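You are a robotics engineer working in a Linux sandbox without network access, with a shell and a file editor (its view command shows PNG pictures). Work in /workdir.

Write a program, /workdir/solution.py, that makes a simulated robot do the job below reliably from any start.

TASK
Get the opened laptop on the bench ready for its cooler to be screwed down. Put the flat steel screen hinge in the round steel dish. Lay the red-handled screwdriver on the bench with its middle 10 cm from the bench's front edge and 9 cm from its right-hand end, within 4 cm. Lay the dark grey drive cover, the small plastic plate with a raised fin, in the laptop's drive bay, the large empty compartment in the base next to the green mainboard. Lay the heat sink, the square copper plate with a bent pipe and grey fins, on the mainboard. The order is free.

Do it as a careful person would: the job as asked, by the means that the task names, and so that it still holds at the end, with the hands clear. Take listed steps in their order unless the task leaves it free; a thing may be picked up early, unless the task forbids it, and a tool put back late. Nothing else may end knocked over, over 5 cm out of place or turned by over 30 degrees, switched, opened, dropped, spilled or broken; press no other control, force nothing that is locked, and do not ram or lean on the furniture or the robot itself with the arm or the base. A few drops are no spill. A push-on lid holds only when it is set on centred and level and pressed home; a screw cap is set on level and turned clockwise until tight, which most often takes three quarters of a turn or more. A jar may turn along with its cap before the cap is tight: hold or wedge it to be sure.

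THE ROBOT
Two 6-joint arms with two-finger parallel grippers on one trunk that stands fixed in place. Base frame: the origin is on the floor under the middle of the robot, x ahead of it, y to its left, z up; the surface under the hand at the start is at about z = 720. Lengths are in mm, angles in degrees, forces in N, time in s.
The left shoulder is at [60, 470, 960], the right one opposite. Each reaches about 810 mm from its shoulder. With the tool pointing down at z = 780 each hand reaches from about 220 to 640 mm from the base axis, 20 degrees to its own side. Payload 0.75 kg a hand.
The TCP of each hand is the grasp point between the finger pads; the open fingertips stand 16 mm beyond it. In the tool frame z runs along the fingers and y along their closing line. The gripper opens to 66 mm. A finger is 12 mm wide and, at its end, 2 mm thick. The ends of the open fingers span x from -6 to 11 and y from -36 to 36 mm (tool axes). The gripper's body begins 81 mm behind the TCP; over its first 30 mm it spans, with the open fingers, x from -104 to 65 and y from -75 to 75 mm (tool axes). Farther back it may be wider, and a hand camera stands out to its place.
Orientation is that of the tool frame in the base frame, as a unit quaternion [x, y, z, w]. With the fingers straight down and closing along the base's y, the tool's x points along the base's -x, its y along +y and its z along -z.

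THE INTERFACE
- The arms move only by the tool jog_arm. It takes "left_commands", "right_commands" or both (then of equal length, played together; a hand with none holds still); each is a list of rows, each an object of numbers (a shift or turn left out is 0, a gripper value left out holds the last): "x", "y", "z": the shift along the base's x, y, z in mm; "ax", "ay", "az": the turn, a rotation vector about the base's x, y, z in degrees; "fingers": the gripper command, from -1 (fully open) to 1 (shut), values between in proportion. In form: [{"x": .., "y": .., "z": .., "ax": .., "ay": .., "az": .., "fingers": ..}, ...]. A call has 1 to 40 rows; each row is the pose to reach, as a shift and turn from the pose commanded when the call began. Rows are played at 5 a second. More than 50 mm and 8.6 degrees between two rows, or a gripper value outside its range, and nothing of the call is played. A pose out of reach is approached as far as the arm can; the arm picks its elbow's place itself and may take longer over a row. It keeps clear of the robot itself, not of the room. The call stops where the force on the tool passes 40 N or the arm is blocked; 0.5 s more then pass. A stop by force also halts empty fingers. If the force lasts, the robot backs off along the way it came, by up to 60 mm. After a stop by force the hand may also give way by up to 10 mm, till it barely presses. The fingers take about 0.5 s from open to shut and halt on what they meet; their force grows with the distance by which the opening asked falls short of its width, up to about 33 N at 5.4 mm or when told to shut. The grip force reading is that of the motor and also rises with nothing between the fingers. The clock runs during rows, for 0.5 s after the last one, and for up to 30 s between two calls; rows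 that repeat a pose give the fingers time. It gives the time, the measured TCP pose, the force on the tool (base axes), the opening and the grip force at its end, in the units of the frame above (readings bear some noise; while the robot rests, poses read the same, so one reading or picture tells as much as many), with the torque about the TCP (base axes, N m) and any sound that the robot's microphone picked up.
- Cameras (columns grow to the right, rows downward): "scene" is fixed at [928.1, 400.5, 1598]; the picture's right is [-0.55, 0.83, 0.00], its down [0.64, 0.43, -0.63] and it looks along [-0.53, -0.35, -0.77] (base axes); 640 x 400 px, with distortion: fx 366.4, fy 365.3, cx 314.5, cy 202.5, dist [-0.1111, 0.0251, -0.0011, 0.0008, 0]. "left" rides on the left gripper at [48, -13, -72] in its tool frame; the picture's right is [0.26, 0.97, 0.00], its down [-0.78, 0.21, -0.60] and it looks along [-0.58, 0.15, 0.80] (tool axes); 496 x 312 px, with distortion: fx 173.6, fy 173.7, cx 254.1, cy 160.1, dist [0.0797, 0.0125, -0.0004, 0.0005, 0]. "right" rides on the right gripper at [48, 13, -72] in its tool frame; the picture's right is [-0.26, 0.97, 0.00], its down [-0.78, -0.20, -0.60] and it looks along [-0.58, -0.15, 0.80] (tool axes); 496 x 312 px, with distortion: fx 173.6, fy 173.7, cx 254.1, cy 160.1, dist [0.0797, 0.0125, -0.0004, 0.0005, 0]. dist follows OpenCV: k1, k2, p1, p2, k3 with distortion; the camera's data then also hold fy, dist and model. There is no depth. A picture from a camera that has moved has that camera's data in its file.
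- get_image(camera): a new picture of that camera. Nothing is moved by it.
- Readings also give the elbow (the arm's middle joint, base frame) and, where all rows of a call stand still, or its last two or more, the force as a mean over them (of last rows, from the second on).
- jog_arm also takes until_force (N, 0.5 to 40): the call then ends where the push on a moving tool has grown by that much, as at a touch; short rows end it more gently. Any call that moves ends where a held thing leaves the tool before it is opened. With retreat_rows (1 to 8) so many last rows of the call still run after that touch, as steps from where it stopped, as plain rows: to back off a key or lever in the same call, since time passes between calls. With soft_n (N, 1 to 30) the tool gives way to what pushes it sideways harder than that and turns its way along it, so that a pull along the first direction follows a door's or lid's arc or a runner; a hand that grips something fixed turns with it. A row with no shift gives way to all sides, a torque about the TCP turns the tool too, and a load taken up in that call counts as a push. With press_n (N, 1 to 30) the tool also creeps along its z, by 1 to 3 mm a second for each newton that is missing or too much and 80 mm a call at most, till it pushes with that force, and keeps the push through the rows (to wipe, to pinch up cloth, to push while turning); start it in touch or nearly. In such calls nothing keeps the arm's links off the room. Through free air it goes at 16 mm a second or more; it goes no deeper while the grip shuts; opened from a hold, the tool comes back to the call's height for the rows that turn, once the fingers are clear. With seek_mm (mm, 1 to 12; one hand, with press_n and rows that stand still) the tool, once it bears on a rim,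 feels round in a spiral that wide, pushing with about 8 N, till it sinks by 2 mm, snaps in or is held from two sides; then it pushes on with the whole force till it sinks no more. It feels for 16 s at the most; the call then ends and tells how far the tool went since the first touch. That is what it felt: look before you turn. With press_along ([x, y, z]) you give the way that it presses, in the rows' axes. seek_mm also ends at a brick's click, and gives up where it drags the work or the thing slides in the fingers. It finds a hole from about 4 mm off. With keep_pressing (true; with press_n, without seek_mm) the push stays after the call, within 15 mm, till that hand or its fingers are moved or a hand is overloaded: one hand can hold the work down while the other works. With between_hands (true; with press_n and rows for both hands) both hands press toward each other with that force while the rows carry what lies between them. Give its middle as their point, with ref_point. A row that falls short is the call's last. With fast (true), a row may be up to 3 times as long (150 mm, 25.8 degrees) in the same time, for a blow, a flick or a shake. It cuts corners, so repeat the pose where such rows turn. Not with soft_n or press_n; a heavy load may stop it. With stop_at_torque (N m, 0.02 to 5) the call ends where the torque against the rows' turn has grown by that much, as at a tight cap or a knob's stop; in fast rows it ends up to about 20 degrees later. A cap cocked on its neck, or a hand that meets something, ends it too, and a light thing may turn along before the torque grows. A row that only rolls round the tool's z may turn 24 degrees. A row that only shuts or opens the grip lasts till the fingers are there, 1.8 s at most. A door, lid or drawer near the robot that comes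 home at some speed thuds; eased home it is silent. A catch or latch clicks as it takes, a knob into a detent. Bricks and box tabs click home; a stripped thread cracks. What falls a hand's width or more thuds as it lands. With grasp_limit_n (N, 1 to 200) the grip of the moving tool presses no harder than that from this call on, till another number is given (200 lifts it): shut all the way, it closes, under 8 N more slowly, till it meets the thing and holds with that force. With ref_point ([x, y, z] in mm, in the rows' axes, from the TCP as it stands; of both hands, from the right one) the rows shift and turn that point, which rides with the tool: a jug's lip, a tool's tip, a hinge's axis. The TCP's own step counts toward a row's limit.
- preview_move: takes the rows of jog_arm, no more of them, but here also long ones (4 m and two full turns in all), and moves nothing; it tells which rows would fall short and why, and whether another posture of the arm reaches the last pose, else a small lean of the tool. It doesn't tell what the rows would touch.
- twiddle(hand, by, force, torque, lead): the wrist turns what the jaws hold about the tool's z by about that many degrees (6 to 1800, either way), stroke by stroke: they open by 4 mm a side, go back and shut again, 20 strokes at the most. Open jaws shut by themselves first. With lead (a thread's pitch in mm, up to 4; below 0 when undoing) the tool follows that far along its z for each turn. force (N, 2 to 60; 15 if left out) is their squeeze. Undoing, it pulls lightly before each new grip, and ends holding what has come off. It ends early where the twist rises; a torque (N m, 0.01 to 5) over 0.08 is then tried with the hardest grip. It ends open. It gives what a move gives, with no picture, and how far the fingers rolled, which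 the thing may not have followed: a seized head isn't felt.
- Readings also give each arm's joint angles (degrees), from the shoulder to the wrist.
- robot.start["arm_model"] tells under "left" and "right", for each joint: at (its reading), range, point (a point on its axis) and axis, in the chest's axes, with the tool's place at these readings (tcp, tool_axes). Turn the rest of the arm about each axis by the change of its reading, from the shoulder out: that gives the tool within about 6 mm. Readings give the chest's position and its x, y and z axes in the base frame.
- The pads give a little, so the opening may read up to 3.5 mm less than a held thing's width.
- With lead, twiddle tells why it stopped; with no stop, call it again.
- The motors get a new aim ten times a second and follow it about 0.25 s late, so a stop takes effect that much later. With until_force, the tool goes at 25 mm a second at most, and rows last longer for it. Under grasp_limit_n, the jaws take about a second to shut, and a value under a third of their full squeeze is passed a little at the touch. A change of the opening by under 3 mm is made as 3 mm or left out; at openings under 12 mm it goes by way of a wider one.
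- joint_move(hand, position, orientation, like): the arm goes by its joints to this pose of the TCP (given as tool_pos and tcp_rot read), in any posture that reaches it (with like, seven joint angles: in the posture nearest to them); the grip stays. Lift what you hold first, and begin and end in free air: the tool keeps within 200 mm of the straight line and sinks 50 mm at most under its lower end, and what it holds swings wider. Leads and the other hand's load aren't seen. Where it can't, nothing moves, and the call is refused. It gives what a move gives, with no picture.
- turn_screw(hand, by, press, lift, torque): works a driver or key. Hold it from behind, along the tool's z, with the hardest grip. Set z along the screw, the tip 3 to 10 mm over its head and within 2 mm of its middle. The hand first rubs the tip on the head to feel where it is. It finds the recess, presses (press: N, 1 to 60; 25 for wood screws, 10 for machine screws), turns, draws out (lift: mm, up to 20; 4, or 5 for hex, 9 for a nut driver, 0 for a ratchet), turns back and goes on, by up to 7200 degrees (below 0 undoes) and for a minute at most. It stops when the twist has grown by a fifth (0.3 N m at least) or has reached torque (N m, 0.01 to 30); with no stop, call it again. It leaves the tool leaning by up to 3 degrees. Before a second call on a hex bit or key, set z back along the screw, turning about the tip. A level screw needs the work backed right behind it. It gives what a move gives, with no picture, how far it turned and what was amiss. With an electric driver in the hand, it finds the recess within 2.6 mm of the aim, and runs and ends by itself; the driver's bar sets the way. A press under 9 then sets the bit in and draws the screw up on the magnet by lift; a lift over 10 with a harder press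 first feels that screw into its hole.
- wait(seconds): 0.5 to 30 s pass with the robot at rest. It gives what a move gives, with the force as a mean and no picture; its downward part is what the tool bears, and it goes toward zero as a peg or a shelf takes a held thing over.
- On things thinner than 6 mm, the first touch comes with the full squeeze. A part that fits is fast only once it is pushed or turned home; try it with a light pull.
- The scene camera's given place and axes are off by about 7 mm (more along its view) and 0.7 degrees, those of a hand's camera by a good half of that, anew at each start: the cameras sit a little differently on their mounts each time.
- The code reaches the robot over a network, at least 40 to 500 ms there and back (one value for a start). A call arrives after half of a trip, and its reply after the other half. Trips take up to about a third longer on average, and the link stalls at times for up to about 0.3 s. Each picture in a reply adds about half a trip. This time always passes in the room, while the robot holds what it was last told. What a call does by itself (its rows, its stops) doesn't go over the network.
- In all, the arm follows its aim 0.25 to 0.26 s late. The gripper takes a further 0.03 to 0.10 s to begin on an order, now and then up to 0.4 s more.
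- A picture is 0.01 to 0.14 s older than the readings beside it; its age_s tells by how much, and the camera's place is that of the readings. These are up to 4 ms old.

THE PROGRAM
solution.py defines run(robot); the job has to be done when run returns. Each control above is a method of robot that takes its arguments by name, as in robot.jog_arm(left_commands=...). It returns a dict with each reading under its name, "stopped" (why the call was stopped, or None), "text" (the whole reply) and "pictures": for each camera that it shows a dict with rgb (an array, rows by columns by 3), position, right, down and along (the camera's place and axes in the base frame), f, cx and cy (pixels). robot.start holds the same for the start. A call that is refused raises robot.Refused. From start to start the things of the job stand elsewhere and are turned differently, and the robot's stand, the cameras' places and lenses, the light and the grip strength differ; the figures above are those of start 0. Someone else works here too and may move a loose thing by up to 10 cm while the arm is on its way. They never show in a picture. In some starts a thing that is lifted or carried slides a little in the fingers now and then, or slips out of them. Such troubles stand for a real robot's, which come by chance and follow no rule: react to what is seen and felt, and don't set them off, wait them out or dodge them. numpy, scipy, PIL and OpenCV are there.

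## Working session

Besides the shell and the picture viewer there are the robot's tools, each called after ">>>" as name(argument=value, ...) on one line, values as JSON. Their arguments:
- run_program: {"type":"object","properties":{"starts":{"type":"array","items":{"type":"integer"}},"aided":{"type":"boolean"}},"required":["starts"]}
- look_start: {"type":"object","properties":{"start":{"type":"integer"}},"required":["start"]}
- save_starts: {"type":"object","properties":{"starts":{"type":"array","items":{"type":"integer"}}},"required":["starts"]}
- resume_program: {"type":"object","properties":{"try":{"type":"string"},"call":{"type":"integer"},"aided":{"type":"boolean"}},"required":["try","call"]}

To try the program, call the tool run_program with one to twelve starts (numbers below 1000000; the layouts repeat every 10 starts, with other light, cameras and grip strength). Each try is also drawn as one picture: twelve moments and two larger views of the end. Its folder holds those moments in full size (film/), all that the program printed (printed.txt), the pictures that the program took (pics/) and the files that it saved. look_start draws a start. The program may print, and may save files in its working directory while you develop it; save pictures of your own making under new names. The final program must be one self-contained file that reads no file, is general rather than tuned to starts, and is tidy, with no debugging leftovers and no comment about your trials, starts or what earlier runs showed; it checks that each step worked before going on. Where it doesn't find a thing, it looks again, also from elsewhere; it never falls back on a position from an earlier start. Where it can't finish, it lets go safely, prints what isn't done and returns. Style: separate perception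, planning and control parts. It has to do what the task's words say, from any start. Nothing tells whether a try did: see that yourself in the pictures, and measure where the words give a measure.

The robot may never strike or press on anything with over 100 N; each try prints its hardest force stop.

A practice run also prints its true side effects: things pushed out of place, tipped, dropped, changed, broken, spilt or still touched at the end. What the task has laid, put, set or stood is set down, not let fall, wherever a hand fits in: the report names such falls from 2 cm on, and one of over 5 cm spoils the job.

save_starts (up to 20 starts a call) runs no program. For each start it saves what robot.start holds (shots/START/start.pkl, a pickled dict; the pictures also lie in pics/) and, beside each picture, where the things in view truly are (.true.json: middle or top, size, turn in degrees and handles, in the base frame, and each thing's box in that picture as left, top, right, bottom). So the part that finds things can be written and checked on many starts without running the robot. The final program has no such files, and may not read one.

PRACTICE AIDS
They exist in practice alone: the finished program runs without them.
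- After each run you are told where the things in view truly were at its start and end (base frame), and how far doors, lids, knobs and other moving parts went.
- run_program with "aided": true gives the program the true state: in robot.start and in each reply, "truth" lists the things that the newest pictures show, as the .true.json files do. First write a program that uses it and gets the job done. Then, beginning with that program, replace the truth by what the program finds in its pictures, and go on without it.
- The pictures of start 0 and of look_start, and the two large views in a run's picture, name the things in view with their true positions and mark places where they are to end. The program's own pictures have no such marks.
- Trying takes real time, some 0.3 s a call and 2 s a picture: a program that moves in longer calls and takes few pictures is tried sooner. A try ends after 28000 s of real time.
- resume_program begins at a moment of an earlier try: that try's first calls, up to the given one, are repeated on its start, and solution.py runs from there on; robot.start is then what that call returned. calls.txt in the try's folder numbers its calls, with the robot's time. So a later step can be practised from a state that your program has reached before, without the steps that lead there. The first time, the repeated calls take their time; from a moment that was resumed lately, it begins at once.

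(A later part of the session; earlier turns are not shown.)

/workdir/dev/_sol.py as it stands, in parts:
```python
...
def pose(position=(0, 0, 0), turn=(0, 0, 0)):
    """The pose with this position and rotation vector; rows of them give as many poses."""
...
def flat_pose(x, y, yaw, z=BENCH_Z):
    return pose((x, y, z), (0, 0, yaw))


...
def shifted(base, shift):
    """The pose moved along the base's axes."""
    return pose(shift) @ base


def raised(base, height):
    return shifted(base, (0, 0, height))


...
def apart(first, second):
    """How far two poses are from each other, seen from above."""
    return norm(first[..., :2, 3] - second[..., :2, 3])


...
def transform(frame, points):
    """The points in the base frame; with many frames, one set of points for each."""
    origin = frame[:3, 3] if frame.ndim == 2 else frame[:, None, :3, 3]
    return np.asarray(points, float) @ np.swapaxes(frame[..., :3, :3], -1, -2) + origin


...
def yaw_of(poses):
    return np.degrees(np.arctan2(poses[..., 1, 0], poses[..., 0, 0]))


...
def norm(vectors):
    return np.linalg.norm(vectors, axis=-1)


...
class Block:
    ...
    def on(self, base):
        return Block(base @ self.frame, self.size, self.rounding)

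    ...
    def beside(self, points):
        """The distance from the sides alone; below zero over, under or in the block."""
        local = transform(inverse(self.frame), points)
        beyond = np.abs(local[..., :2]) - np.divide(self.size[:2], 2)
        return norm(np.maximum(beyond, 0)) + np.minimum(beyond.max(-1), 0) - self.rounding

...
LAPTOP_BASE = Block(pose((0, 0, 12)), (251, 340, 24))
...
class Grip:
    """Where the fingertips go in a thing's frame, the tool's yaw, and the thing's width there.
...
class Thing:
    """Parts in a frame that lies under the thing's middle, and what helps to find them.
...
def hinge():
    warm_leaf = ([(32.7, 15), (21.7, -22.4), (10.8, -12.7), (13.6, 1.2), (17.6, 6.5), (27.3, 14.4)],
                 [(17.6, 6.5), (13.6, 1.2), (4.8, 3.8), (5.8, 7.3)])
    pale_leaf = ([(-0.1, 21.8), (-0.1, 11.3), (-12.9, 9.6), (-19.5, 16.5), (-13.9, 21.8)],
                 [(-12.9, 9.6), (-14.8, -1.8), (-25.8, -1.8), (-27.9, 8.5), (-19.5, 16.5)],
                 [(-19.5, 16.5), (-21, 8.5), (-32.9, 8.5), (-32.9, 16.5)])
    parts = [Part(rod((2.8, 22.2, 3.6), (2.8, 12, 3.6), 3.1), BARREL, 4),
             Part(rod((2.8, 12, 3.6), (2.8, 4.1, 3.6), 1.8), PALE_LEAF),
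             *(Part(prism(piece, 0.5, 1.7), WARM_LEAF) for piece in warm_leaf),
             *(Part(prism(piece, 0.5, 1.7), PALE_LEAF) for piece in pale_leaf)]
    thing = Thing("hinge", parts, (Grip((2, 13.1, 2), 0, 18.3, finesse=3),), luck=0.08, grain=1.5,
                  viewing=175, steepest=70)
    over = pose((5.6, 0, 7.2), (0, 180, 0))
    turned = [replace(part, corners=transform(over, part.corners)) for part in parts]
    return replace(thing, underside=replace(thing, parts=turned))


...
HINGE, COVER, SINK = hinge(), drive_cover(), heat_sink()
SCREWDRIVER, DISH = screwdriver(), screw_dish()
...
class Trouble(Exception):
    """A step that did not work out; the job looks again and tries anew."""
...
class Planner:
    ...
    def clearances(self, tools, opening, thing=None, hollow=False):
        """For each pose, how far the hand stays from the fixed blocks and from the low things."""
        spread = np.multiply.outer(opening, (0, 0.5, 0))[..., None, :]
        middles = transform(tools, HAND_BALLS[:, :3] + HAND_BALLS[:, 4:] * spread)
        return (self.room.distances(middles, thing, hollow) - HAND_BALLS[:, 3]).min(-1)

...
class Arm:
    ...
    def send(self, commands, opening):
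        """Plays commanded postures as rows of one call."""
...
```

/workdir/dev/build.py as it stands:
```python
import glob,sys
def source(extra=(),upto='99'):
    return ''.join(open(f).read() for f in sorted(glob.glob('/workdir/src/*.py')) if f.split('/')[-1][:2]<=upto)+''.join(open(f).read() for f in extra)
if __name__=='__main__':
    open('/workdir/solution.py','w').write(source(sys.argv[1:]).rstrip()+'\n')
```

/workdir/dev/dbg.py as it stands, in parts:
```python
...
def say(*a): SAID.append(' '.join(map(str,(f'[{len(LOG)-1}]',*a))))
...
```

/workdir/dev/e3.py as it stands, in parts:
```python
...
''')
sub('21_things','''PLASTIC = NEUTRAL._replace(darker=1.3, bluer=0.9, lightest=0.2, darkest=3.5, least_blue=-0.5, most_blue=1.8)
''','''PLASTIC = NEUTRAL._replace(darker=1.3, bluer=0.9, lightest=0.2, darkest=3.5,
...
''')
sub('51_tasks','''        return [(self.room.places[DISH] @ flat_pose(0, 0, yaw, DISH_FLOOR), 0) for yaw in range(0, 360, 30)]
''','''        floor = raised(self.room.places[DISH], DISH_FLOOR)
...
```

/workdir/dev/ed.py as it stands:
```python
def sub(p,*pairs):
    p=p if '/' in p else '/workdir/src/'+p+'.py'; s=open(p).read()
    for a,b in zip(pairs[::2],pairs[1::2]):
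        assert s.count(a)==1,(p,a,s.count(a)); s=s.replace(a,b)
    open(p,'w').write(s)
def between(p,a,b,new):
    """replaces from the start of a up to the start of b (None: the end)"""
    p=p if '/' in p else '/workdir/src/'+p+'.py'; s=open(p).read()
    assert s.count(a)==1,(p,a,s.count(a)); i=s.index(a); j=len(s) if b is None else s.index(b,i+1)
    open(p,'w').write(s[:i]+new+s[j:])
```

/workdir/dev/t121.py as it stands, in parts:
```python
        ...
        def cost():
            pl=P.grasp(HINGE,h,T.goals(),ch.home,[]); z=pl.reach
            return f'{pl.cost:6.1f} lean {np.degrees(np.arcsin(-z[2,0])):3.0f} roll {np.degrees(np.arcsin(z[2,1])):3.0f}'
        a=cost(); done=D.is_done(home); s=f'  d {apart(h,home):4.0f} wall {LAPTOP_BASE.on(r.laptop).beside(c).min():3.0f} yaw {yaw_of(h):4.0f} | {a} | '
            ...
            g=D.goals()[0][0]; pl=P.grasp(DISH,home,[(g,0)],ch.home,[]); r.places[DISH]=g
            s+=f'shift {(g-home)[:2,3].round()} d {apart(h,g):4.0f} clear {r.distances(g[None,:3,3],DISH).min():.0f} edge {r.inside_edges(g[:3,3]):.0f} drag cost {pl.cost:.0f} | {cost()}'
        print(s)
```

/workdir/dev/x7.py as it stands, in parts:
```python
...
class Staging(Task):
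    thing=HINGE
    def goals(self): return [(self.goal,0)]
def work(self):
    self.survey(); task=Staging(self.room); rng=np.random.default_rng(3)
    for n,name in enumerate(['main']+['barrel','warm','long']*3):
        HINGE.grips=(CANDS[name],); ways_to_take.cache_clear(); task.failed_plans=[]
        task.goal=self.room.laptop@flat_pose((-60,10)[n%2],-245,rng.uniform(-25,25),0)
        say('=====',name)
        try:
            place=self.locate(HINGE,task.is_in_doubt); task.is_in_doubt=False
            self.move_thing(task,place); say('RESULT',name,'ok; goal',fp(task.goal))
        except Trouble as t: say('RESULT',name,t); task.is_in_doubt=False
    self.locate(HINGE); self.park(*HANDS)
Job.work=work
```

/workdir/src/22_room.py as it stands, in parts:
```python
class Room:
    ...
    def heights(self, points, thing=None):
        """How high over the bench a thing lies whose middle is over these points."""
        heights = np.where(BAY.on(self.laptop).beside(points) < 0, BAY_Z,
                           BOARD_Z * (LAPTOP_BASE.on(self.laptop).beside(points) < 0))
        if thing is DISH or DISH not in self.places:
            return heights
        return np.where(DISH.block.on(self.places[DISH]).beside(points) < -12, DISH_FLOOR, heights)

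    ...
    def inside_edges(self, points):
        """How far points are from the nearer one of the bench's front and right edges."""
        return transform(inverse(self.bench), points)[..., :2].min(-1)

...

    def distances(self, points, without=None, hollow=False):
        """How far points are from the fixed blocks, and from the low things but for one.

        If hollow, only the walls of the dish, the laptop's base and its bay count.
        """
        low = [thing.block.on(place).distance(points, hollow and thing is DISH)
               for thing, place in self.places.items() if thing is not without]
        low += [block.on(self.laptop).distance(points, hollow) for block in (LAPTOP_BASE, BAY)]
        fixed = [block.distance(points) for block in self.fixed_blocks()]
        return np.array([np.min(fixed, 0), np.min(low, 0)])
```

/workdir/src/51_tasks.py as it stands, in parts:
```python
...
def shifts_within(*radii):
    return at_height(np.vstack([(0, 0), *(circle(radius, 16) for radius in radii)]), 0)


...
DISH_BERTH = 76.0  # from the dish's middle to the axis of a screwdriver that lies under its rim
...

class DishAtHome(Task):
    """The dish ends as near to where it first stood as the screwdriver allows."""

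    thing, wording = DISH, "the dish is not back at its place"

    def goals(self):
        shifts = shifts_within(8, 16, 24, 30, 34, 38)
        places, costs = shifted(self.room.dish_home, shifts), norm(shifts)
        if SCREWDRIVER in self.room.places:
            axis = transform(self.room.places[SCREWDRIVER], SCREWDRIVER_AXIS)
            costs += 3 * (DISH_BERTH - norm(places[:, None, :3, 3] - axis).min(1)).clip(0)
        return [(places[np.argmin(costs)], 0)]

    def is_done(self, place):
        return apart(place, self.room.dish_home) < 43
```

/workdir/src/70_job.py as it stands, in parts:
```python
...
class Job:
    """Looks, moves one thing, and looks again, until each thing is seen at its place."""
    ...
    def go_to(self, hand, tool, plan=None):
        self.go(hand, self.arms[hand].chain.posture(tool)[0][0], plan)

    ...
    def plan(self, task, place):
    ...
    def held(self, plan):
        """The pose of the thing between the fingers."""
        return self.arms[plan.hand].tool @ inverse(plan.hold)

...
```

```bash
cd /workdir/dev; python3 - <<'E'
from ed import *
between('51_tasks','''    def goals(self):
        start, shifts = self.room.places[DISH]''','''class DishAtHome(Task):''','''    def goals(self):
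        start, shifts = self.room.places[DISH], shifts_within(20, 40, 60, 80, 100, 120)
        ways = np.linspace(start, shifted(start, shifts), 7)
        middles, gaps = ways[..., :3, 3], apart(ways, self.room.places[HINGE])
        clearances = np.minimum(self.room.distances(middles, DISH, HINGE).min(0),
                                self.room.inside_edges(middles)).clip(max=DISH_BERTH)
        losses = clearances[0] - clearances.min(0) + gaps[0] - gaps.min(0)
        costs = norm(shifts) + 4 * (160 - gaps[-1]).clip(0) + 30 * losses
        return [(ways[-1, np.argmin(costs)], 0)]

    def is_done(self, place):
        is_on_bench = self.room.heights(self.room.places[HINGE][:3, 3]) == 0
        return not is_on_bench or apart(place, self.goals()[0][0]) < 25


''')
sub('22_room','''    def distances(self, points, without=None, hollow=False):
        """How far points are from the fixed blocks, and from the low things but for one.''','''    def distances(self, points, *without, hollow=False):
        """How far points are from the fixed blocks, and from the low things but for those named.''',
'if thing is not without]','if thing not in without]')
sub('50_plan','self.room.distances(middles, thing, hollow)','self.room.distances(middles, thing, hollow=hollow)')
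sub('21_things','''    thing = Thing("hinge", parts, (Grip((2, 13.1, 2), 0, 18.3, finesse=3),), luck=0.08, grain=1.5,
                  viewing=175, steepest=70)
''','''    # Along the barrel, or across it where a wall is in the way.
    grips = Grip((2, 13.1, 2), 0, 18.3, finesse=3), Grip((2.8, 17, 1), 90, 6.2, finesse=3, cost=12)
    thing = Thing("hinge", parts, grips, luck=0.08, grain=1.5, viewing=175, steepest=70)
''')
E
sed -i "s/return f'{pl.cost:6.1f} lean/return f'{pl.cost:6.1f} w{pl.grip.width:4} lean/; s/r.distances(g\[None,:3,3\],DISH)/r.distances(g[None,:3,3],DISH,HINGE)/" t121.py; python3 t121.py; python3 build.py; python3 lint.py
```

```text
037_start178
  d  104 wall  16 yaw   -0 |   14.6 w 6.2 lean  -8 roll   0 | shift [ 92. -38.] d  168 clear 79 edge 157 drag cost 2 |   14.5 w 6.2 lean  -8 roll   0
  d   65 wall  55 yaw   14 |   37.5 w18.3 lean   8 roll   0 | shift [111. -46.] d  154 clear 79 edge 149 drag cost 2 |    0.8 w18.3 lean   0 roll   0
  d  102 wall  19 yaw   -0 |   14.1 w 6.2 lean  -8 roll   0 | shift [ 74. -31.] d  157 clear 82 edge 164 drag cost 2 |   14.0 w 6.2 lean  -8 roll   0
  d   86 wall  35 yaw   51 |   16.2 w 6.2 lean  16 roll   0 | shift [ 74. -31.] d  158 clear 82 edge 164 drag cost 2 |    0.9 w18.3 lean   0 roll   0
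  d  100 wall  21 yaw    7 |   14.6 w 6.2 lean   0 roll   0 | shift [ 92. -38.] d  158 clear 79 edge 157 drag cost 2 |   13.9 w 6.2 lean  -8 roll   0
  d   89 wall  31 yaw  179 |   34.0 w18.3 lean   0 roll   0 | shift [ 92. -38.] d  156 clear 79 edge 157 drag cost 2 |    0.8 w18.3 lean   0 roll   0
037_start184
  d   70 wall   6 yaw   16 |   78.1 w 6.2 lean   8 roll   5 | shift [120.   0.] d  142 clear 100 edge 226 drag cost 3 |   31.7 w 6.2 lean -16 roll   0
  d  110 wall   1 yaw -100 |   32.2 w18.3 lean -16 roll  -5 | shift [60.  0.] d  157 clear 91 edge 166 drag cost 2 |    1.4 w18.3 lean   0 roll   0
  d   76 wall  49 yaw  -33 |   45.7 w 6.2 lean -16 roll   0 | shift [-28. -28.] d  113 clear 92 edge 77 drag cost 2 |    4.6 w18.3 lean  -8 roll   0
  d   68 wall 153 yaw -159 |   24.2 w18.3 lean   8 roll   0 | shift [120.   0.] d  136 clear 100 edge 226 drag cost 3 |   15.2 w 6.2 lean  -8 roll   0
  d   68 wall  12 yaw    2 |   57.2 w 6.2 lean  -8 roll   0 | shift [-15. -37.] d  108 clear 77 edge 90 drag cost 2 |   18.6 w 6.2 lean  -8 roll   0
  d  109 wall  13 yaw   97 |    4.4 w18.3 lean  -8 roll   0 | shift [60.  0.] d  160 clear 91 edge 166 drag cost 2 |    1.2 w18.3 lean   0 roll   0
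038_start180
  d   68 wall 119 yaw  -15 |   12.4 w18.3 lean   8 roll   0 | shift [111. -46.] d  122 clear 91 edge 92 drag cost 3 |    1.7 w18.3 lean   8 roll   0
  d  137 wall  38 yaw   -9 |    4.0 w18.3 lean   0 roll   0 | shift [ 37. -15.] d  162 clear 74 edge 123 drag cost 2 |    4.0 w18.3 lean   0 roll   0
  d  133 wall  35 yaw  -27 |    0.9 w18.3 lean   0 roll   0 | shift [ 55. -23.] d  165 clear 76 edge 115 drag cost 2 |    0.9 w18.3 lean   0 roll   0
  d   93 wall  79 yaw  172 |    8.2 w18.3 lean   0 roll   0 | shift [ 92. -38.] d  159 clear 82 edge 100 drag cost 2 |    1.0 w18.3 lean   0 roll   0
  d  164 wall   2 yaw  -33 |   28.1 w 6.2 lean -16 roll   0 | 
  d  102 wall  60 yaw  -76 |    3.6 w18.3 lean  -8 roll   0 | shift [ 92. -38.] d  167 clear 82 edge 100 drag cost 2 |    1.0 w18.3 lean   0 roll   0
038_start181
  d   91 wall  84 yaw   14 |   16.6 w 6.2 lean  -8 roll   0 | 
  d  149 wall  66 yaw  -73 |    1.1 w18.3 lean   0 roll   0 | 
  d  111 wall  51 yaw  -73 |    1.0 w18.3 lean   0 roll   0 | shift [80.  0.] d  156 clear 94 edge 146 drag cost 2 |    0.9 w18.3 lean   0 roll   0
  d  134 wall  49 yaw -152 |   12.9 w 6.2 lean   0 roll   0 | shift [60.  0.] d  161 clear 88 edge 146 drag cost 2 |    0.9 w18.3 lean   0 roll   0
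  d   84 wall  86 yaw   17 |   16.7 w 6.2 lean -16 roll   0 | shift [120.   0.] d  137 clear 118 edge 146 drag cost 3 |    0.9 w18.3 lean   0 roll   0
  d  157 wall   3 yaw   76 |    1.4 w18.3 lean   0 roll   0 | 
038_start182
  d   90 wall 228 yaw  -22 |  130.5 w 6.2 lean   8 roll  -5 | shift [57. 57.] d  161 clear 109 edge 123 drag cost 2 |   28.1 w 6.2 lean -16 roll   0
  d  106 wall  51 yaw  -57 |   40.4 w18.3 lean  -8 roll  -5 | shift [ 55. -23.] d  157 clear 66 edge 122 drag cost 2 |   15.9 w 6.2 lean -16 roll   0
  d  116 wall  28 yaw   -5 |   13.2 w 6.2 lean   0 roll   0 | 
  d  137 wall  14 yaw -163 |   13.4 w 6.2 lean   0 roll   0 | 
  d  120 wall  30 yaw  -15 |   12.4 w18.3 lean  -8 roll   0 | 
  d  108 wall  27 yaw  154 |   25.7 w 6.2 lean -26 roll   0 | shift [120.   0.] d  163 clear 89 edge 171 drag cost 2 |    1.1 w18.3 lean   0 roll   0
038_start183
  d  125 wall   1 yaw   -7 |   31.2 w 6.2 lean -16 roll   0 | shift [ 15. -37.] d  163 clear 95 edge 155 drag cost 2 |   31.3 w 6.2 lean -16 roll   0
  d   81 wall   7 yaw   44 |   38.8 w 6.2 lean   0 roll  -5 | shift [ 57. -57.] d  158 clear 87 edge 166 drag cost 2 |   19.9 w18.3 lean  16 roll   5
  d   78 wall  10 yaw   20 |   41.3 w 6.2 lean   0 roll  -5 | shift [ 71. -71.] d  167 clear 79 edge 151 drag cost 2 |   23.0 w 6.2 lean -16 roll   0
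  d  103 wall  11 yaw -161 |   27.2 w 6.2 lean -16 roll   0 | shift [ 42. -42.] d  162 clear 97 edge 180 drag cost 2 |   13.0 w 6.2 lean   0 roll   0
  d   76 wall  15 yaw    3 |   26.2 w 6.2 lean   8 roll   0 | shift [ 71. -71.] d  160 clear 79 edge 151 drag cost 2 |   15.3 w 6.2 lean  -8 roll   0
  d   83 wall   8 yaw   -2 |   28.3 w 6.2 lean   8 roll   0 | shift [ 71. -71.] d  169 clear 79 edge 151 drag cost 2 |   21.7 w 6.2 lean -16 roll   0
038_start185
  d   73 wall  16 yaw    5 |   95.7 w18.3 lean   8 roll   5 | shift [111. -46.] d  127 clear 107 edge 181 drag cost 2 |   15.4 w 6.2 lean  -8 roll   0
  d  108 wall   2 yaw  170 |   34.7 w18.3 lean  26 roll  -5 | shift [ 55. -23.] d  157 clear 82 edge 126 drag cost 2 |    2.0 w18.3 lean   8 roll   0
  d   84 wall   4 yaw    3 |   91.9 w 6.2 lean  -8 roll   5 | shift [ 92. -38.] d  171 clear 99 edge 163 drag cost 2 |   13.1 w18.3 lean  -8 roll   0
  d   85 wall  23 yaw  -14 |   62.5 w 6.2 lean   0 roll   0 | 
  d   67 wall   8 yaw   16 |   72.8 w18.3 lean  -8 roll   0 | shift [111. -46.] d  153 clear 107 edge 181 drag cost 2 |   27.5 w 6.2 lean -16 roll   0
  d   76 wall   9 yaw    5 |   74.4 w18.3 lean  -8 roll   5 | shift [111. -46.] d  134 clear 107 edge 181 drag cost 2 |   21.5 w 6.2 lean -16 roll   0
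038_start186
  d   72 wall   7 yaw  -49 |   18.3 w18.3 lean   0 roll   0 | shift [  0. -40.] d  102 clear 56 edge 54 drag cost 2 |   20.5 w 6.2 lean  16 roll   0
  d   91 wall   5 yaw   39 |   23.4 w 6.2 lean -16 roll   0 | shift [ 92. -38.] d  173 clear 62 edge 146 drag cost 2 |    7.8 w18.3 lean  16 roll   0
  d   71 wall   3 yaw  -11 |   65.1 w18.3 lean  -8 roll   0 | shift [111. -46.] d  131 clear 71 edge 164 drag cost 2 |   31.3 w 6.2 lean -16 roll   0
  d  114 wall  22 yaw  150 |    4.6 w18.3 lean  16 roll   0 | shift [ 55. -23.] d  163 clear 62 edge 109 drag cost 2 |    0.9 w18.3 lean   0 roll   0
  d   65 wall   9 yaw  -25 |   71.4 w18.3 lean -16 roll   5 | shift [  0. -40.] d  100 clear 56 edge 54 drag cost 2 |   21.7 w 6.2 lean  -8 roll   0
  d  100 wall   0 yaw -140 |   24.3 w18.3 lean   8 roll   0 | shift [ 74. -31.] d  167 clear 59 edge 128 drag cost 2 |    0.9 w18.3 lean   0 roll   0
038_start187
  d   92 wall  94 yaw    9 |   13.7 w 6.2 lean   0 roll   0 | shift [120.   0.] d  144 clear 118 edge 129 drag cost 2 |    0.8 w18.3 lean   0 roll   0
  d   69 wall 113 yaw   24 |   13.2 w18.3 lean   8 roll   0 | shift [120.   0.] d  147 clear 118 edge 129 drag cost 2 |    1.0 w18.3 lean   0 roll   0
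  d   87 wall  94 yaw  -26 |   18.6 w 6.2 lean -16 roll   0 | shift [120.   0.] d  161 clear 118 edge 129 drag cost 2 |    1.0 w18.3 lean   0 roll   0
  d  154 wall  31 yaw  -14 |   11.9 w18.3 lean  -8 roll   0 | 
  d  104 wall  88 yaw    9 |   12.9 w 6.2 lean   0 roll   0 | shift [100.   0.] d  168 clear 104 edge 129 drag cost 2 |    0.9 w18.3 lean   0 roll   0
  d  130 wall  74 yaw    4 |    1.3 w18.3 lean   0 roll   0 | shift [60.  0.] d  168 clear 83 edge 129 drag cost 2 |    0.8 w18.3 lean   0 roll   0
038_start189
  d   93 wall  22 yaw   13 |   17.6 w 6.2 lean   0 roll   0 | shift [120.   0.] d  145 clear 116 edge 197 drag cost 2 |   14.0 w 6.2 lean  -8 roll   0
  d   79 wall 131 yaw  -65 |   42.3 w18.3 lean   0 roll   5 | shift [74. 31.] d  159 clear 106 edge 155 drag cost 2 |    1.5 w18.3 lean   0 roll   0
  d   97 wall  17 yaw  -41 |   14.5 w 6.2 lean   0 roll   0 | 
  d   94 wall   7 yaw   62 |   17.6 w18.3 lean  -8 roll   0 | shift [120.   0.] d  156 clear 116 edge 197 drag cost 2 |    2.4 w18.3 lean   8 roll   0
  d  104 wall   0 yaw  -34 |   35.5 w 6.2 lean  16 roll   0 | shift [120.   0.] d  159 clear 116 edge 197 drag cost 2 |   35.4 w 6.2 lean  16 roll   0
  d   82 wall  36 yaw   26 |   14.1 w 6.2 lean  -8 roll   0 | shift [100.   0.] d  155 clear 111 edge 180 drag cost 2 |    0.7 w18.3 lean   0 roll   0
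unused ['_', '__init__', 'brighter']
long match_maps 41
2186 lines
[(2156, 'print(f"{task.thing.name}: {trouble}")'), (2179, 'print(trouble)'), (2181, 'print(f"Not done: {undone}." if undone else "All four things are at their places.")')]
```

```bash
cd /workdir/dev; python3 - <<'E'
from ed import *
between('51_tasks','''        clearances = np.minimum(self.room.distances(middles, DISH, HINGE)''','''        return [(ways[-1''','''        margins = np.array([gaps, self.room.distances(middles, DISH, HINGE).min(0),
                            self.room.inside_edges(middles)]).clip(max=DISH_BERTH)
        crowding = (margins[:, 0] - margins.min(1)).sum(0)
        costs = norm(shifts) + 4 * (160 - gaps[-1]).clip(0) + 30 * crowding
''')
E
python3 t121.py | awk '{n=split($0,a,"|"); last=(n>3)?a[4]:a[2]; split(last,b," "); if (b[1]>25 || $0 ~ /^0/) print}'
cat > x8.py <<'E'

# ---- dev only: the hinge is let fall near the laptop's wall or the dish, a few times
NDROP=[3]; RNG=np.random.default_rng()
_carry=Job.carry
def carry(self,plan,goal):
    r=self.room
    if plan.thing is not HINGE or not NDROP[0]: return _carry(self,plan,goal)
    NDROP[0]-=1; dish=r.places[DISH][:3,3]; start=(r.laptop@pose((-86,-125,0)))[:3,3]; arm=self.arms[plan.hand]
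    for _ in range(3000):
        p=start+RNG.uniform(0,1.0)*(dish-start)+np.r_[RNG.normal(0,15,2),0]
        h=flat_pose(*p[:2],yaw_of(self.held(plan))*0.5+RNG.normal(-10,20)); c=transform(h,HINGE.corners)
        wall=LAPTOP_BASE.on(r.laptop).beside(c).min(); near=norm(c[:,:2]-dish[:2]).min()
        if near>62 and wall>-4 and (wall<18 or near<85) and r.inside_edges(h[:3,3])>50: break
    self.go_to(plan.hand,raised(h@plan.hold,62),plan)
    arm.send([arm.command]*4,arm.opening+14); arm.send([arm.command]*3,0)
    say('DROP',f'wall {wall:.0f} near {near:.0f}'); raise Trouble('dropped on purpose')
Job.carry=carry
_init=Job.__init__
def init(self,robot):
    _init(self,robot); self.tasks=self.tasks[:3]
Job.__init__=init; Job.ATTEMPTS=8
E
python3 build.py dbg.py x8.py
```

```text
037_start178
037_start184
  d   70 wall   6 yaw   16 |   78.1 w 6.2 lean   8 roll   5 | shift [120.   0.] d  142 clear 100 edge 226 drag cost 3 |   31.7 w 6.2 lean -16 roll   0
038_start180
  d  164 wall   2 yaw  -33 |   28.1 w 6.2 lean -16 roll   0 | 
038_start181
038_start182
  d   90 wall 228 yaw  -22 |  130.5 w 6.2 lean   8 roll  -5 | shift [57. 57.] d  161 clear 109 edge 123 drag cost 2 |   28.1 w 6.2 lean -16 roll   0
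038_start183
  d  125 wall   1 yaw   -7 |   31.2 w 6.2 lean -16 roll   0 | shift [ 15. -37.] d  163 clear 95 edge 155 drag cost 2 |   31.3 w 6.2 lean -16 roll   0
038_start185
  d   85 wall  23 yaw  -14 |   62.5 w 6.2 lean   0 roll   0 | 
  d   67 wall   8 yaw   16 |   72.8 w18.3 lean  -8 roll   0 | shift [111. -46.] d  153 clear 107 edge 181 drag cost 2 |   27.5 w 6.2 lean -16 roll   0
038_start186
  d   71 wall   3 yaw  -11 |   65.1 w18.3 lean  -8 roll   0 | 
  d   65 wall   9 yaw  -25 |   71.4 w18.3 lean -16 roll   5 | 
038_start187
038_start189
  d  104 wall   0 yaw  -34 |   35.5 w 6.2 lean  16 roll   0 | shift [120.   0.] d  159 clear 116 edge 197 drag cost 2 |   35.4 w 6.2 lean  16 roll   0
```

>>> run_program(starts=[259,256,254,253], aided=true)

```text
start 259: the program ran to its end; ended at 816 s after 318 calls; force stops 0; side effects: none; picture: runs/042_start259/film.png
truly, at the start (base frame, mm): steel screen hinge middle [365.0, 45.0, 739.0], turned -90.0 degrees; screw dish middle [356.0, -136.0, 741.0], turned -56.0 degrees; red screwdriver middle [591.0, -138.0, 729.0], turned 167.0 degrees; repair bench top [638.0, 483.0, 720.0], turned -90.0 degrees; grey drive cover middle [548.0, 425.0, 733.0], turned -7.0 degrees; laptop drive bay top [433.0, 268.0, 723.0], turned -90.0 degrees; copper heat sink middle [402.0, 551.0, 725.0], turned -86.0 degrees; green mainboard middle [424.0, 118.0, 734.0], turned -90.0 degrees; opened laptop middle [451.0, 170.0, 731.0], turned -90.0 degrees; laptop screen lid middle [641.0, 169.0, 835.0], turned to 124.0 degrees (shut 0.0, open 124.0); silver fan rotor middle [532.0, 113.0, 743.0], turned to 0.0 degrees (shut 0.0, open 360.0); silver blower fan middle [538.0, 113.0, 742.0], turned -76.0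 degrees
truly, at the end (base frame, mm): steel screen hinge middle [366.0, -148.0, 737.0], turned 178.0 degrees; screw dish middle [356.0, -142.0, 741.0], turned -63.0 degrees; red screwdriver middle [373.0, -244.0, 728.0], turned -17.0 degrees; repair bench top [638.0, 483.0, 720.0], turned -90.0 degrees; grey drive cover middle [548.0, 425.0, 733.0], turned -7.0 degrees; laptop drive bay top [433.0, 268.0, 723.0], turned -90.0 degrees; copper heat sink middle [402.0, 551.0, 725.0], turned -86.0 degrees; green mainboard middle [423.0, 117.0, 734.0], turned -90.0 degrees
truly, parts that move: laptop screen lid turns from 0 (shut) to 124 (open) degrees: 124 at the start, 124 to 124.2 on the way, 124.2 at the end; silver fan rotor turns from 0 (shut) to 360 (open) degrees: 0 at the start, 0 to 0 on the way, -0 at the end; mainboard start button slides from 0 (shut) to 1 (open) mm: -0 at the start, -0 to -0 on the way, -0 at the end
hinge: the right hand stopped in row 1 (right hand): the held thing left the tool; the commanded pose is now the measured one
hinge: the fingers missed the hinge
hinge: dropped on purpose
hinge: dropped on purpose
hinge: dropped on purpose
All four things are at their places.
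calls 319 pics 103 cpu 306

start 256: the program ran to its end; ended at 795 s after 257 calls; force stops 0; side effects: steel screen hinge was let fall 5 cm into its place; picture: runs/042_start256/film.png
truly, at the start (base frame, mm): steel screen hinge middle [415.0, -5.0, 739.0], turned -90.0 degrees; screw dish middle [379.0, -138.0, 741.0], turned 1.0 degrees; red screwdriver middle [625.0, -137.0, 729.0], turned -131.0 degrees; repair bench top [688.0, 433.0, 720.0], turned -90.0 degrees; grey drive cover middle [595.0, 478.0, 733.0], turned 111.0 degrees; laptop drive bay top [483.0, 218.0, 723.0], turned -90.0 degrees; copper heat sink middle [389.0, 477.0, 725.0], turned -77.0 degrees; green mainboard middle [474.0, 68.0, 734.0], turned -90.0 degrees; opened laptop middle [501.0, 120.0, 731.0], turned -90.0 degrees; laptop screen lid middle [691.0, 119.0, 835.0], turned to 124.0 degrees (shut 0.0, open 124.0); silver fan lead middle [585.0, 112.0, 745.0]; white antenna wire middle [744.0, 304.0, 721.0]; silver fan rotor middle [582.0, 63.0, 743.0], turned to 0.0 degrees (shut 0.0, open 360.0); silver blower fan middle [588.0, 63.0, 742.0], turned -76.0 degrees
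truly, at the end (base frame, mm): steel screen hinge middle [429.0, -57.0, 733.0], turned 86.0 degrees; screw dish middle [389.0, -134.0, 741.0], turned 6.0 degrees; red screwdriver middle [423.0, -293.0, 728.0], turned -94.0 degrees; repair bench top [688.0, 433.0, 720.0], turned -90.0 degrees; grey drive cover middle [595.0, 478.0, 733.0], turned 111.0 degrees; laptop drive bay top [483.0, 218.0, 723.0], turned -90.0 degrees; copper heat sink middle [389.0, 477.0, 725.0], turned -77.0 degrees; green mainboard middle [474.0, 68.0, 734.0], turned -90.0 degrees
truly, parts that move: laptop screen lid turns from 0 (shut) to 124 (open) degrees: 124 at the start, 124 to 124 on the way, 124 at the end; silver fan rotor turns from 0 (shut) to 360 (open) degrees: 0 at the start, 0 to 0 on the way, 0 at the end; mainboard start button slides from 0 (shut) to 1 (open) mm: -0 at the start, -0 to -0 on the way, -0 at the end; grey fan rotor turns from 0 (shut) to 360 (open) degrees: 0 at the start, 0 to 0 on the way, 0 at the end; spray bottle trigger turns from 0 (shut) to 20 (open) degrees: -0 at the start, -0 to -0 on the way, -0 at the end; drive test button slides from 0 (shut) to 2 (open) mm: -0 at the start, -0 to -0 on the way, -0 at the end
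hinge: dropped on purpose
hinge: the hinge has been moved
hinge: the hinge is not found
hinge: no hand can move the hinge
hinge: the hinge is not found
Not done: the hinge is not in the dish.
calls 258 pics 111 cpu 342

start 254: the program ran to its end; ended at 1971 s after 748 calls; force stops 0; side effects: none; picture: runs/042_start254/film.png
truly, at the start (base frame, mm): steel screen hinge middle [365.0, -55.0, 739.0], turned -90.0 degrees; screw dish middle [381.0, -199.0, 741.0], turned -94.0 degrees; red screwdriver middle [577.0, -259.0, 729.0], turned 95.0 degrees; repair bench top [638.0, 383.0, 720.0], turned -90.0 degrees; grey drive cover middle [559.0, 309.0, 733.0], turned -88.0 degrees; laptop drive bay top [433.0, 168.0, 723.0], turned -90.0 degrees; copper heat sink middle [383.0, 446.0, 725.0], turned 2.0 degrees; green mainboard middle [424.0, 18.0, 734.0], turned -90.0 degrees; opened laptop middle [451.0, 70.0, 731.0], turned -90.0 degrees; laptop screen lid middle [641.0, 69.0, 835.0], turned to 124.0 degrees (shut 0.0, open 124.0); silver fan rotor middle [532.0, 13.0, 743.0], turned to 0.0 degrees (shut 0.0, open 360.0); silver blower fan middle [538.0, 13.0, 742.0], turned -76.0 degrees
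truly, at the end (base frame, mm): steel screen hinge middle [365.0, -213.0, 737.0], turned -31.0 degrees; screw dish middle [361.0, -217.0, 741.0], turned -87.0 degrees; red screwdriver middle [374.0, -351.0, 728.0], turned 149.0 degrees; repair bench top [638.0, 383.0, 720.0], turned -90.0 degrees; grey drive cover middle [559.0, 309.0, 733.0], turned -88.0 degrees; laptop drive bay top [417.0, 158.0, 723.0], turned -89.0 degrees; copper heat sink middle [383.0, 446.0, 725.0], turned 2.0 degrees; green mainboard middle [412.0, 13.0, 734.0], turned -89.0 degrees
truly, parts that move: laptop screen lid turns from 0 (shut) to 124 (open) degrees: 124 at the start, 124 to 138.1 on the way, 138.1 at the end; silver fan rotor turns from 0 (shut) to 360 (open) degrees: 0 at the start, -0.8 to 0 on the way, -0.8 at the end; mainboard start button slides from 0 (shut) to 1 (open) mm: -0 at the start, -0 to -0 on the way, -0 at the end
hinge: dropped on purpose
hinge: the fingers missed the hinge
hinge: the fingers missed the hinge
hinge: the fingers missed the hinge
hinge: the fingers missed the hinge
hinge: the fingers missed the hinge
hinge: the fingers missed the hinge
hinge: the fingers missed the hinge
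hinge: the fingers missed the hinge
hinge: the fingers missed the hinge
hinge: the fingers do not get round the hinge
hinge: the fingers missed the hinge
hinge: the hinge has tipped between the fingers
hinge: the fingers missed the hinge
hinge: the hinge has tipped between the fingers
hinge: the hinge has tipped between the fingers
hinge: the hinge has tipped between the fingers
hinge: the hinge has tipped between the fingers
All four things are at their places.
calls 749 pics 236 cpu 749

start 253: the program ran to its end; ended at 657 s after 290 calls; force stops 0; side effects: none; picture: runs/042_start253/film.png
truly, at the start (base frame, mm): steel screen hinge middle [415.0, -55.0, 739.0], turned -90.0 degrees; screw dish middle [464.0, -213.0, 741.0], turned -158.0 degrees; red screwdriver middle [647.0, -194.0, 729.0], turned -173.0 degrees; repair bench top [688.0, 384.0, 720.0], turned -90.0 degrees; grey drive cover middle [609.0, 319.0, 733.0], turned 52.0 degrees; laptop drive bay top [483.0, 168.0, 723.0], turned -90.0 degrees; copper heat sink middle [438.0, 363.0, 725.0], turned -87.0 degrees; green mainboard middle [474.0, 18.0, 734.0], turned -90.0 degrees; opened laptop middle [501.0, 70.0, 731.0], turned -90.0 degrees; silver fan rotor middle [582.0, 13.0, 743.0], turned to 0.0 degrees (shut 0.0, open 360.0); silver blower fan middle [588.0, 13.0, 742.0], turned -76.0 degrees; laptop screen lid middle [691.0, 70.0, 835.0], turned to 124.0 degrees (shut 0.0, open 124.0)
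truly, at the end (base frame, mm): steel screen hinge middle [478.0, -215.0, 737.0], turned -9.0 degrees; screw dish middle [468.0, -217.0, 741.0], turned -166.0 degrees; red screwdriver middle [425.0, -344.0, 728.0], turned 165.0 degrees; repair bench top [688.0, 384.0, 720.0], turned -90.0 degrees; grey drive cover middle [609.0, 319.0, 733.0], turned 52.0 degrees; laptop drive bay top [483.0, 168.0, 723.0], turned -90.0 degrees; copper heat sink middle [438.0, 363.0, 725.0], turned -87.0 degrees; green mainboard middle [474.0, 18.0, 734.0], turned -90.0 degrees
truly, parts that move: silver fan rotor turns from 0 (shut) to 360 (open) degrees: 0 at the start, 0 to 0 on the way, 0 at the end; laptop screen lid turns from 0 (shut) to 124 (open) degrees: 124 at the start, 124 to 124 on the way, 124 at the end; mainboard start button slides from 0 (shut) to 1 (open) mm: -0 at the start, -0 to -0 on the way, -0 at the end
hinge: dropped on purpose
hinge: dropped on purpose
hinge: the hinge has tipped between the fingers
All four things are at their places.
calls 291 pics 92 cpu 265
```

```bash
cd /workdir/runs; for d in 042_*; do echo "#### $d"; sed -n '/DROP/,$p' $d/dbg.txt | grep "DROP\|PRINT\|fingers 0\|plan\|askew hinge 45\|dragged" | grep -v "on purpose" | cut -c1-125; done
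```

```text
#### 042_start253
[94] DROP wall 2 near 63
[111] askew hinge 45 [ 476.7 -143.2  719.3] y28 t3 q0.40 s1.00 look0  T [ 477. -140.  723.] y30 t0 z720.0
[117] plan dish right w5 cost 1.7 lean 0 roll 0 goal [  34.  -353.8    0. ] y1 t0
[125] fingers 0 5.1
[127] dragged open 5.1 miss [-0.4  0.   0.4] f [-14.4, -3.1, 6.1]
[133] plan hinge right w6.2 cost 19.8 lean -16 roll 0 goal [  36.1 -358.4   14.5] y1 t0
[149] fingers 0 5.3
[154] DROP wall 77 near 69
[170] askew hinge 45 [ 531.1 -156.1  721.1] y-147 t5 q0.66 s1.00 look1  T [ 527. -155.  723.] y214 t174 z717.0
[172] plan dish right w5 cost 1.5 lean 0 roll 0 goal [  72.6 -374.5    0. ] y1 t0
[180] fingers 0 5.5
[182] dragged open 5.3 miss [ 0.2  0.5 -0.4] f [-12.0, -2.7, 5.7]
[188] plan hinge right w18.3 cost 1.6 lean 8 roll 0 goal [  71.2 -375.1   14.5] y-149 t0
[196] fingers 0 23.6
[201] DROP wall 66 near 79
[203] PRINT hinge: the hinge has tipped between the fingers
[217] askew hinge 45 [ 536.1 -188.6  719.8] y104 t1 q0.58 s1.00 look0  T [ 537. -185.  723.] y104 t0 z720.0
[219] plan dish right w5 cost 1.4 lean 0 roll 0 goal [  72. -416.    0.] y1 t0
[228] fingers 0 5.5
[231] dragged open 5.5 miss [0.7 1.2 0.5] f [-16.0, -1.6, 5.7]
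[237] plan hinge right w18.3 cost 1.5 lean 0 roll 0 goal [  74.6 -411.1   14.5] y91 t0
[246] fingers 0 17.1
[265] plan dish right w5 cost 1.9 lean 0 roll 0 goal [ -35.9 -282.6    0. ] y1 t0
[273] fingers 0 5.5
[277] dragged open 6.3 miss [ 0.4 -0.2  0.4] f [-7.6, -10.7, 11.2]
[290] PRINT All four things are at their places.
[290] PRINT calls 291 pics 92 cpu 265
#### 042_start254
[93] DROP wall -2 near 66
[109] askew hinge 45 [ 414.4 -103.5  731. ] y178 t29 q0.51 s0.96 look1  T [ 404. -108.  733.] y181 t153 z717.0
[111] plan dish right w5 cost 1.6 lean 0 roll 0 goal [ -40.6 -342.6    0. ] y-0 t0
[119] fingers 0 5.1
[121] dragged open 5.1 miss [0.4 0.1 0.3] f [-13.9, -5.6, 7.1]
[127] plan hinge right w6.2 cost 13.7 lean 0 roll 0 goal [ -39.3 -341.4   14.5] y-150 t0
[135] fingers 0 0.0
[137] PRINT hinge: the fingers missed the hinge
[151] askew hinge 45 [ 419.9 -100.5  729.9] y178 t27 q0.74 s0.98 look1  T [ 409. -105.  732.] y180 t154 z717.0
[155] plan hinge right w6.2 cost 15.3 lean -8 roll 0 goal [ -39.  -342.    14.5] y-180 t0
[162] fingers 0 0.0
[164] PRINT hinge: the fingers missed the hinge
[178] askew hinge 45 [ 423.4 -100.2  730.2] y175 t27 q0.73 s0.98 look1  T [ 413. -105.  732.] y177 t154 z717.0
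[182] plan hinge right w6.2 cost 25.9 lean 16 roll 0 goal [ -38.1 -342.2   14.5] y-180 t0
[189] fingers 0 0.0
[191] PRINT hinge: the fingers missed the hinge
[205] askew hinge 45 [422.3 -98.6 730.2] y177 t28 q0.74 s0.97 look1  T [ 412. -103.  733.] y179 t154 z717.0
[209] plan hinge right w6.2 cost 31.3 lean -8 roll 0 goal [ -39.3 -343.1   14.5] y-180 t0
[216] fingers 0 0.0
[218] PRINT hinge: the fingers missed the hinge
[232] askew hinge 45 [423.8 -96.8 730.8] y179 t30 q0.73 s0.96 look1  T [ 413. -102.  733.] y181 t153 z717.0
[236] plan hinge right w6.2 cost 36.8 lean 0 roll 0 goal [ -40.7 -343.6   14.5] y-150 t0
[243] fingers 0 0.0
[245] PRINT hinge: the fingers missed the hinge
[259] askew hinge 45 [421.8 -93.7 731.6] y-174 t33 q0.66 s0.93 look1  T [ 411. -100.  734.] y188 t149 z717.0
[263] plan hinge right w6.2 cost 45.8 lean 26 roll 0 goal [ -42.1 -343.9   14.5] y-180 t0
[268] fingers 0 0.0
[270] PRINT hinge: the fingers missed the hinge
[284] askew hinge 45 [423.  -92.6 731. ] y-173 t32 q0.66 s0.94 look1  T [413. -99. 734.] y190 t149 z717.0
[288] plan hinge right w6.2 cost 48.4 lean -16 roll 0 goal [ -43.4 -344.8   14.5] y-180 t0
[294] fingers 0 0.0
[296] PRINT hinge: the fingers missed the hinge
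[310] askew hinge 45 [422.2 -92.  732.1] y-171 t33 q0.67 s0.94 look1  T [412. -98. 734.] y191 t150 z717.0
[316] plan dish right w5 cost 1.6 lean 0 roll 0 goal [ -74.3 -272.1    0. ] y-0 t0
[324] fingers 0 5.1
[326] dragged open 5.1 miss [-0.   1.3  0.5] f [-1.9, -9.1, 10.7]
[334] plan dish right w5 cost 1.5 lean 0 roll 0 goal [ -52.2 -331.1    0. ] y-1 t0
[344] fingers 0 5.4
[346] dragged open 5.4 miss [-0.3  1.1  0.3] f [8.7, 13.2, -6.0]
[350] plan hinge right w6.2 cost 57.1 lean -26 roll 0 goal [ -51.  -326.9   14.5] y180 t0
[357] fingers 0 0.0
[359] PRINT hinge: the fingers missed the hinge
[373] askew hinge 45 [422.5 -91.  731.3] y-170 t32 q0.65 s0.94 look1  T [413. -97. 734.] y192 t150 z717.0
[377] plan hinge right w6.2 cost 58.4 lean 8 roll 0 goal [ -49.5 -328.9   14.5] y-180 t0
[383] fingers 0 0.0
[385] PRINT hinge: the fingers missed the hinge
[399] askew hinge 45 [422.7 -91.  731.6] y-170 t32 q0.73 s0.92 look1  T [413. -97. 734.] y192 t150 z717.0
[403] plan hinge right w6.2 cost 67.0 lean 26 roll 0 goal [ -50.3 -328.9   14.5] y-180 t0
[410] PRINT hinge: the fingers do not get round the hinge
[424] askew hinge 45 [422.8 -91.3 730.8] y-170 t31 q0.72 s0.93 look1  T [413. -97. 734.] y192 t150 z717.0
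[428] plan hinge right w6.2 cost 66.2 lean -8 roll -5 goal [ -49.5 -329.4   14.5] y-180 t0
[436] fingers 0 0.0
[438] PRINT hinge: the fingers missed the hinge
[452] askew hinge 45 [423.1 -88.9 731.3] y-170 t32 q0.66 s0.94 look1  T [413. -95. 734.] y193 t150 z717.0
[456] plan hinge right w18.3 cost 72.7 lean -16 roll -5 goal [ -51.2 -330.9   14.5] y-180 t0
[464] fingers 0 24.6
[469] PRINT hinge: the hinge has tipped between the fingers
[483] askew hinge 45 [ 430.1 -146.6  720.4] y139 t6 q0.59 s1.00 look1  T [ 421. -146.  723.] y139 t174 z717.0
[485] plan dish right w5 cost 1.6 lean 0 roll 0 goal [  41.6 -368.7    0. ] y0 t0
[493] fingers 0 5.4
[496] dragged open 5.4 miss [-0.5  2.5  0. ] f [-10.9, 1.4, 8.4]
[502] plan hinge right w18.3 cost 1.9 lean 0 roll 0 goal [  53.8 -354.3   14.5] y119 t0
[514] fingers 0 0.0
[516] PRINT hinge: the fingers missed the hinge
[530] askew hinge 45 [ 434.6 -137.9  720.6] y141 t4 q0.70 s1.00 look1  T [ 425. -138.  723.] y141 t174 z717.0
[534] plan hinge right w18.3 cost 8.1 lean 8 roll 0 goal [  53.7 -354.1   14.5] y120 t0
[541] fingers 0 23.1
[546] DROP wall 16 near 120
[548] PRINT hinge: the hinge has tipped between the fingers
[562] askew hinge 45 [ 479.6 -146.9  720.5] y106 t5 q0.69 s1.00 look1  T [ 473. -144.  723.] y106 t174 z717.0
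[566] plan hinge right w18.3 cost 12.3 lean 16 roll 0 goal [  53.6 -354.5   14.5] y90 t0
[573] fingers 0 23.4
[584] PRINT hinge: the hinge has tipped between the fingers
[598] askew hinge 45 [ 476.6 -149.2  720.3] y104 t6 q0.68 s1.00 look1  T [ 470. -146.  723.] y103 t174 z717.0
[604] plan dish right w5 cost 1.7 lean 0 roll 0 goal [ -60.9 -263.7    0. ] y-1 t0
[612] fingers 0 5.4
[614] dragged open 4.2 miss [1.1 0.1 0.7] f [13.7, 8.8, -0.4]
[622] plan dish right w5 cost 1.5 lean 0 roll 0 goal [ -85.2 -294.4    0. ] y-1 t0
[631] fingers 0 5.4
[634] dragged open 6.3 miss [-2.2  3.1  1.6] f [2.5, 11.3, 11.7]
[638] plan hinge right w18.3 cost 31.8 lean -16 roll 5 goal [ -82.1 -281.    14.5] y90 t0
[646] fingers 0 23.1
[660] PRINT hinge: the hinge has tipped between the fingers
[674] askew hinge 45 [ 472.7 -150.7  720. ] y100 t5 q0.68 s1.00 look1  T [ 467. -148.  723.] y99 t174 z717.0
[678] plan hinge right w18.3 cost 38.6 lean 16 roll -5 goal [ -82.2 -281.3   14.5] y90 t0
[687] fingers 0 23.1
[700] PRINT hinge: the hinge has tipped between the fingers
[714] askew hinge 45 [ 467.7 -151.4  720.1] y95 t5 q0.68 s1.00 look1  T [ 462. -148.  723.] y95 t174 z717.0
[718] plan hinge right w18.3 cost 42.2 lean -26 roll 0 goal [ -81.8 -283.8   14.5] y60 t0
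[727] fingers 0 23.1
[748] PRINT All four things are at their places.
[748] PRINT calls 749 pics 236 cpu 749
#### 042_start256
[94] DROP wall 4 near 68
[111] askew hinge 45 [434.6 -54.6 731.3] y173 t30 q0.52 s0.97 look1  T [429. -57. 733.] y176 t153 z717.0
[115] plan hinge right w18.3 cost 61.5 lean 0 roll 0 goal [-122.7 -259.5   14.5] y180 t0
[121] plan hinge right w18.3 cost 58.5 lean 0 roll 0 goal [-122.7 -259.5   14.5] y180 t0
[127] PRINT hinge: the hinge has been moved
[165] PRINT hinge: the hinge is not found
[212] PRINT hinge: no hand can move the hinge
[225] askew hinge 45 [743.3 788.5 738.3] y4 t52 q0.44 s0.59 look1  T [429. -57. 733.] y176 t153 z717.0
[256] PRINT hinge: the hinge is not found
[257] PRINT Not done: the hinge is not in the dish.
[257] PRINT calls 258 pics 111 cpu 342
#### 042_start259
[152] DROP wall 6 near 99
[169] askew hinge 45 [379.7 -29.9 720.9] y143 t7 q0.75 s1.00 look1  T [377. -25. 723.] y143 t174 z717.0
[171] plan dish right w5 cost 1.6 lean 0 roll 0 goal [  -5.9 -345.9    0. ] y-1 t0
[181] fingers 0 5.7
[184] dragged open 5.7 miss [ 1.2 -1.9 -1.9] f [-14.2, -7.1, 10.5]
[190] plan hinge right w18.3 cost 9.8 lean -8 roll 0 goal [  -5.4 -356.8   14.5] y120 t0
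[198] fingers 0 23.5
[203] DROP wall 68 near 76
[219] askew hinge 45 [346.2 -60.4 719.4] y-166 t3 q0.65 s1.00 look0  T [348. -59. 723.] y193 t0 z720.0
[223] plan hinge right w18.3 cost 0.9 lean 0 roll 0 goal [  -4.9 -357.6   14.5] y180 t0
[232] fingers 0 16.9
[237] DROP wall 12 near 120
[253] askew hinge 45 [390.4 -39.  719.8] y-98 t3 q0.74 s1.00 look0  T [392. -38. 723.] y262 t0 z720.0
[257] plan hinge right w18.3 cost 1.4 lean 0 roll 0 goal [  -5.8 -357.5   14.5] y-90 t0
[275] fingers 0 16.9
[294] plan dish right w5 cost 1.7 lean 0 roll 0 goal [ -94.3 -305.7    0. ] y-0 t0
[302] fingers 0 5.5
[305] dragged open 5.9 miss [-2.4 -0.8 -1.7] f [2.9, -4.0, 13.0]
[318] PRINT All four things are at their places.
[318] PRINT calls 319 pics 103 cpu 306
```

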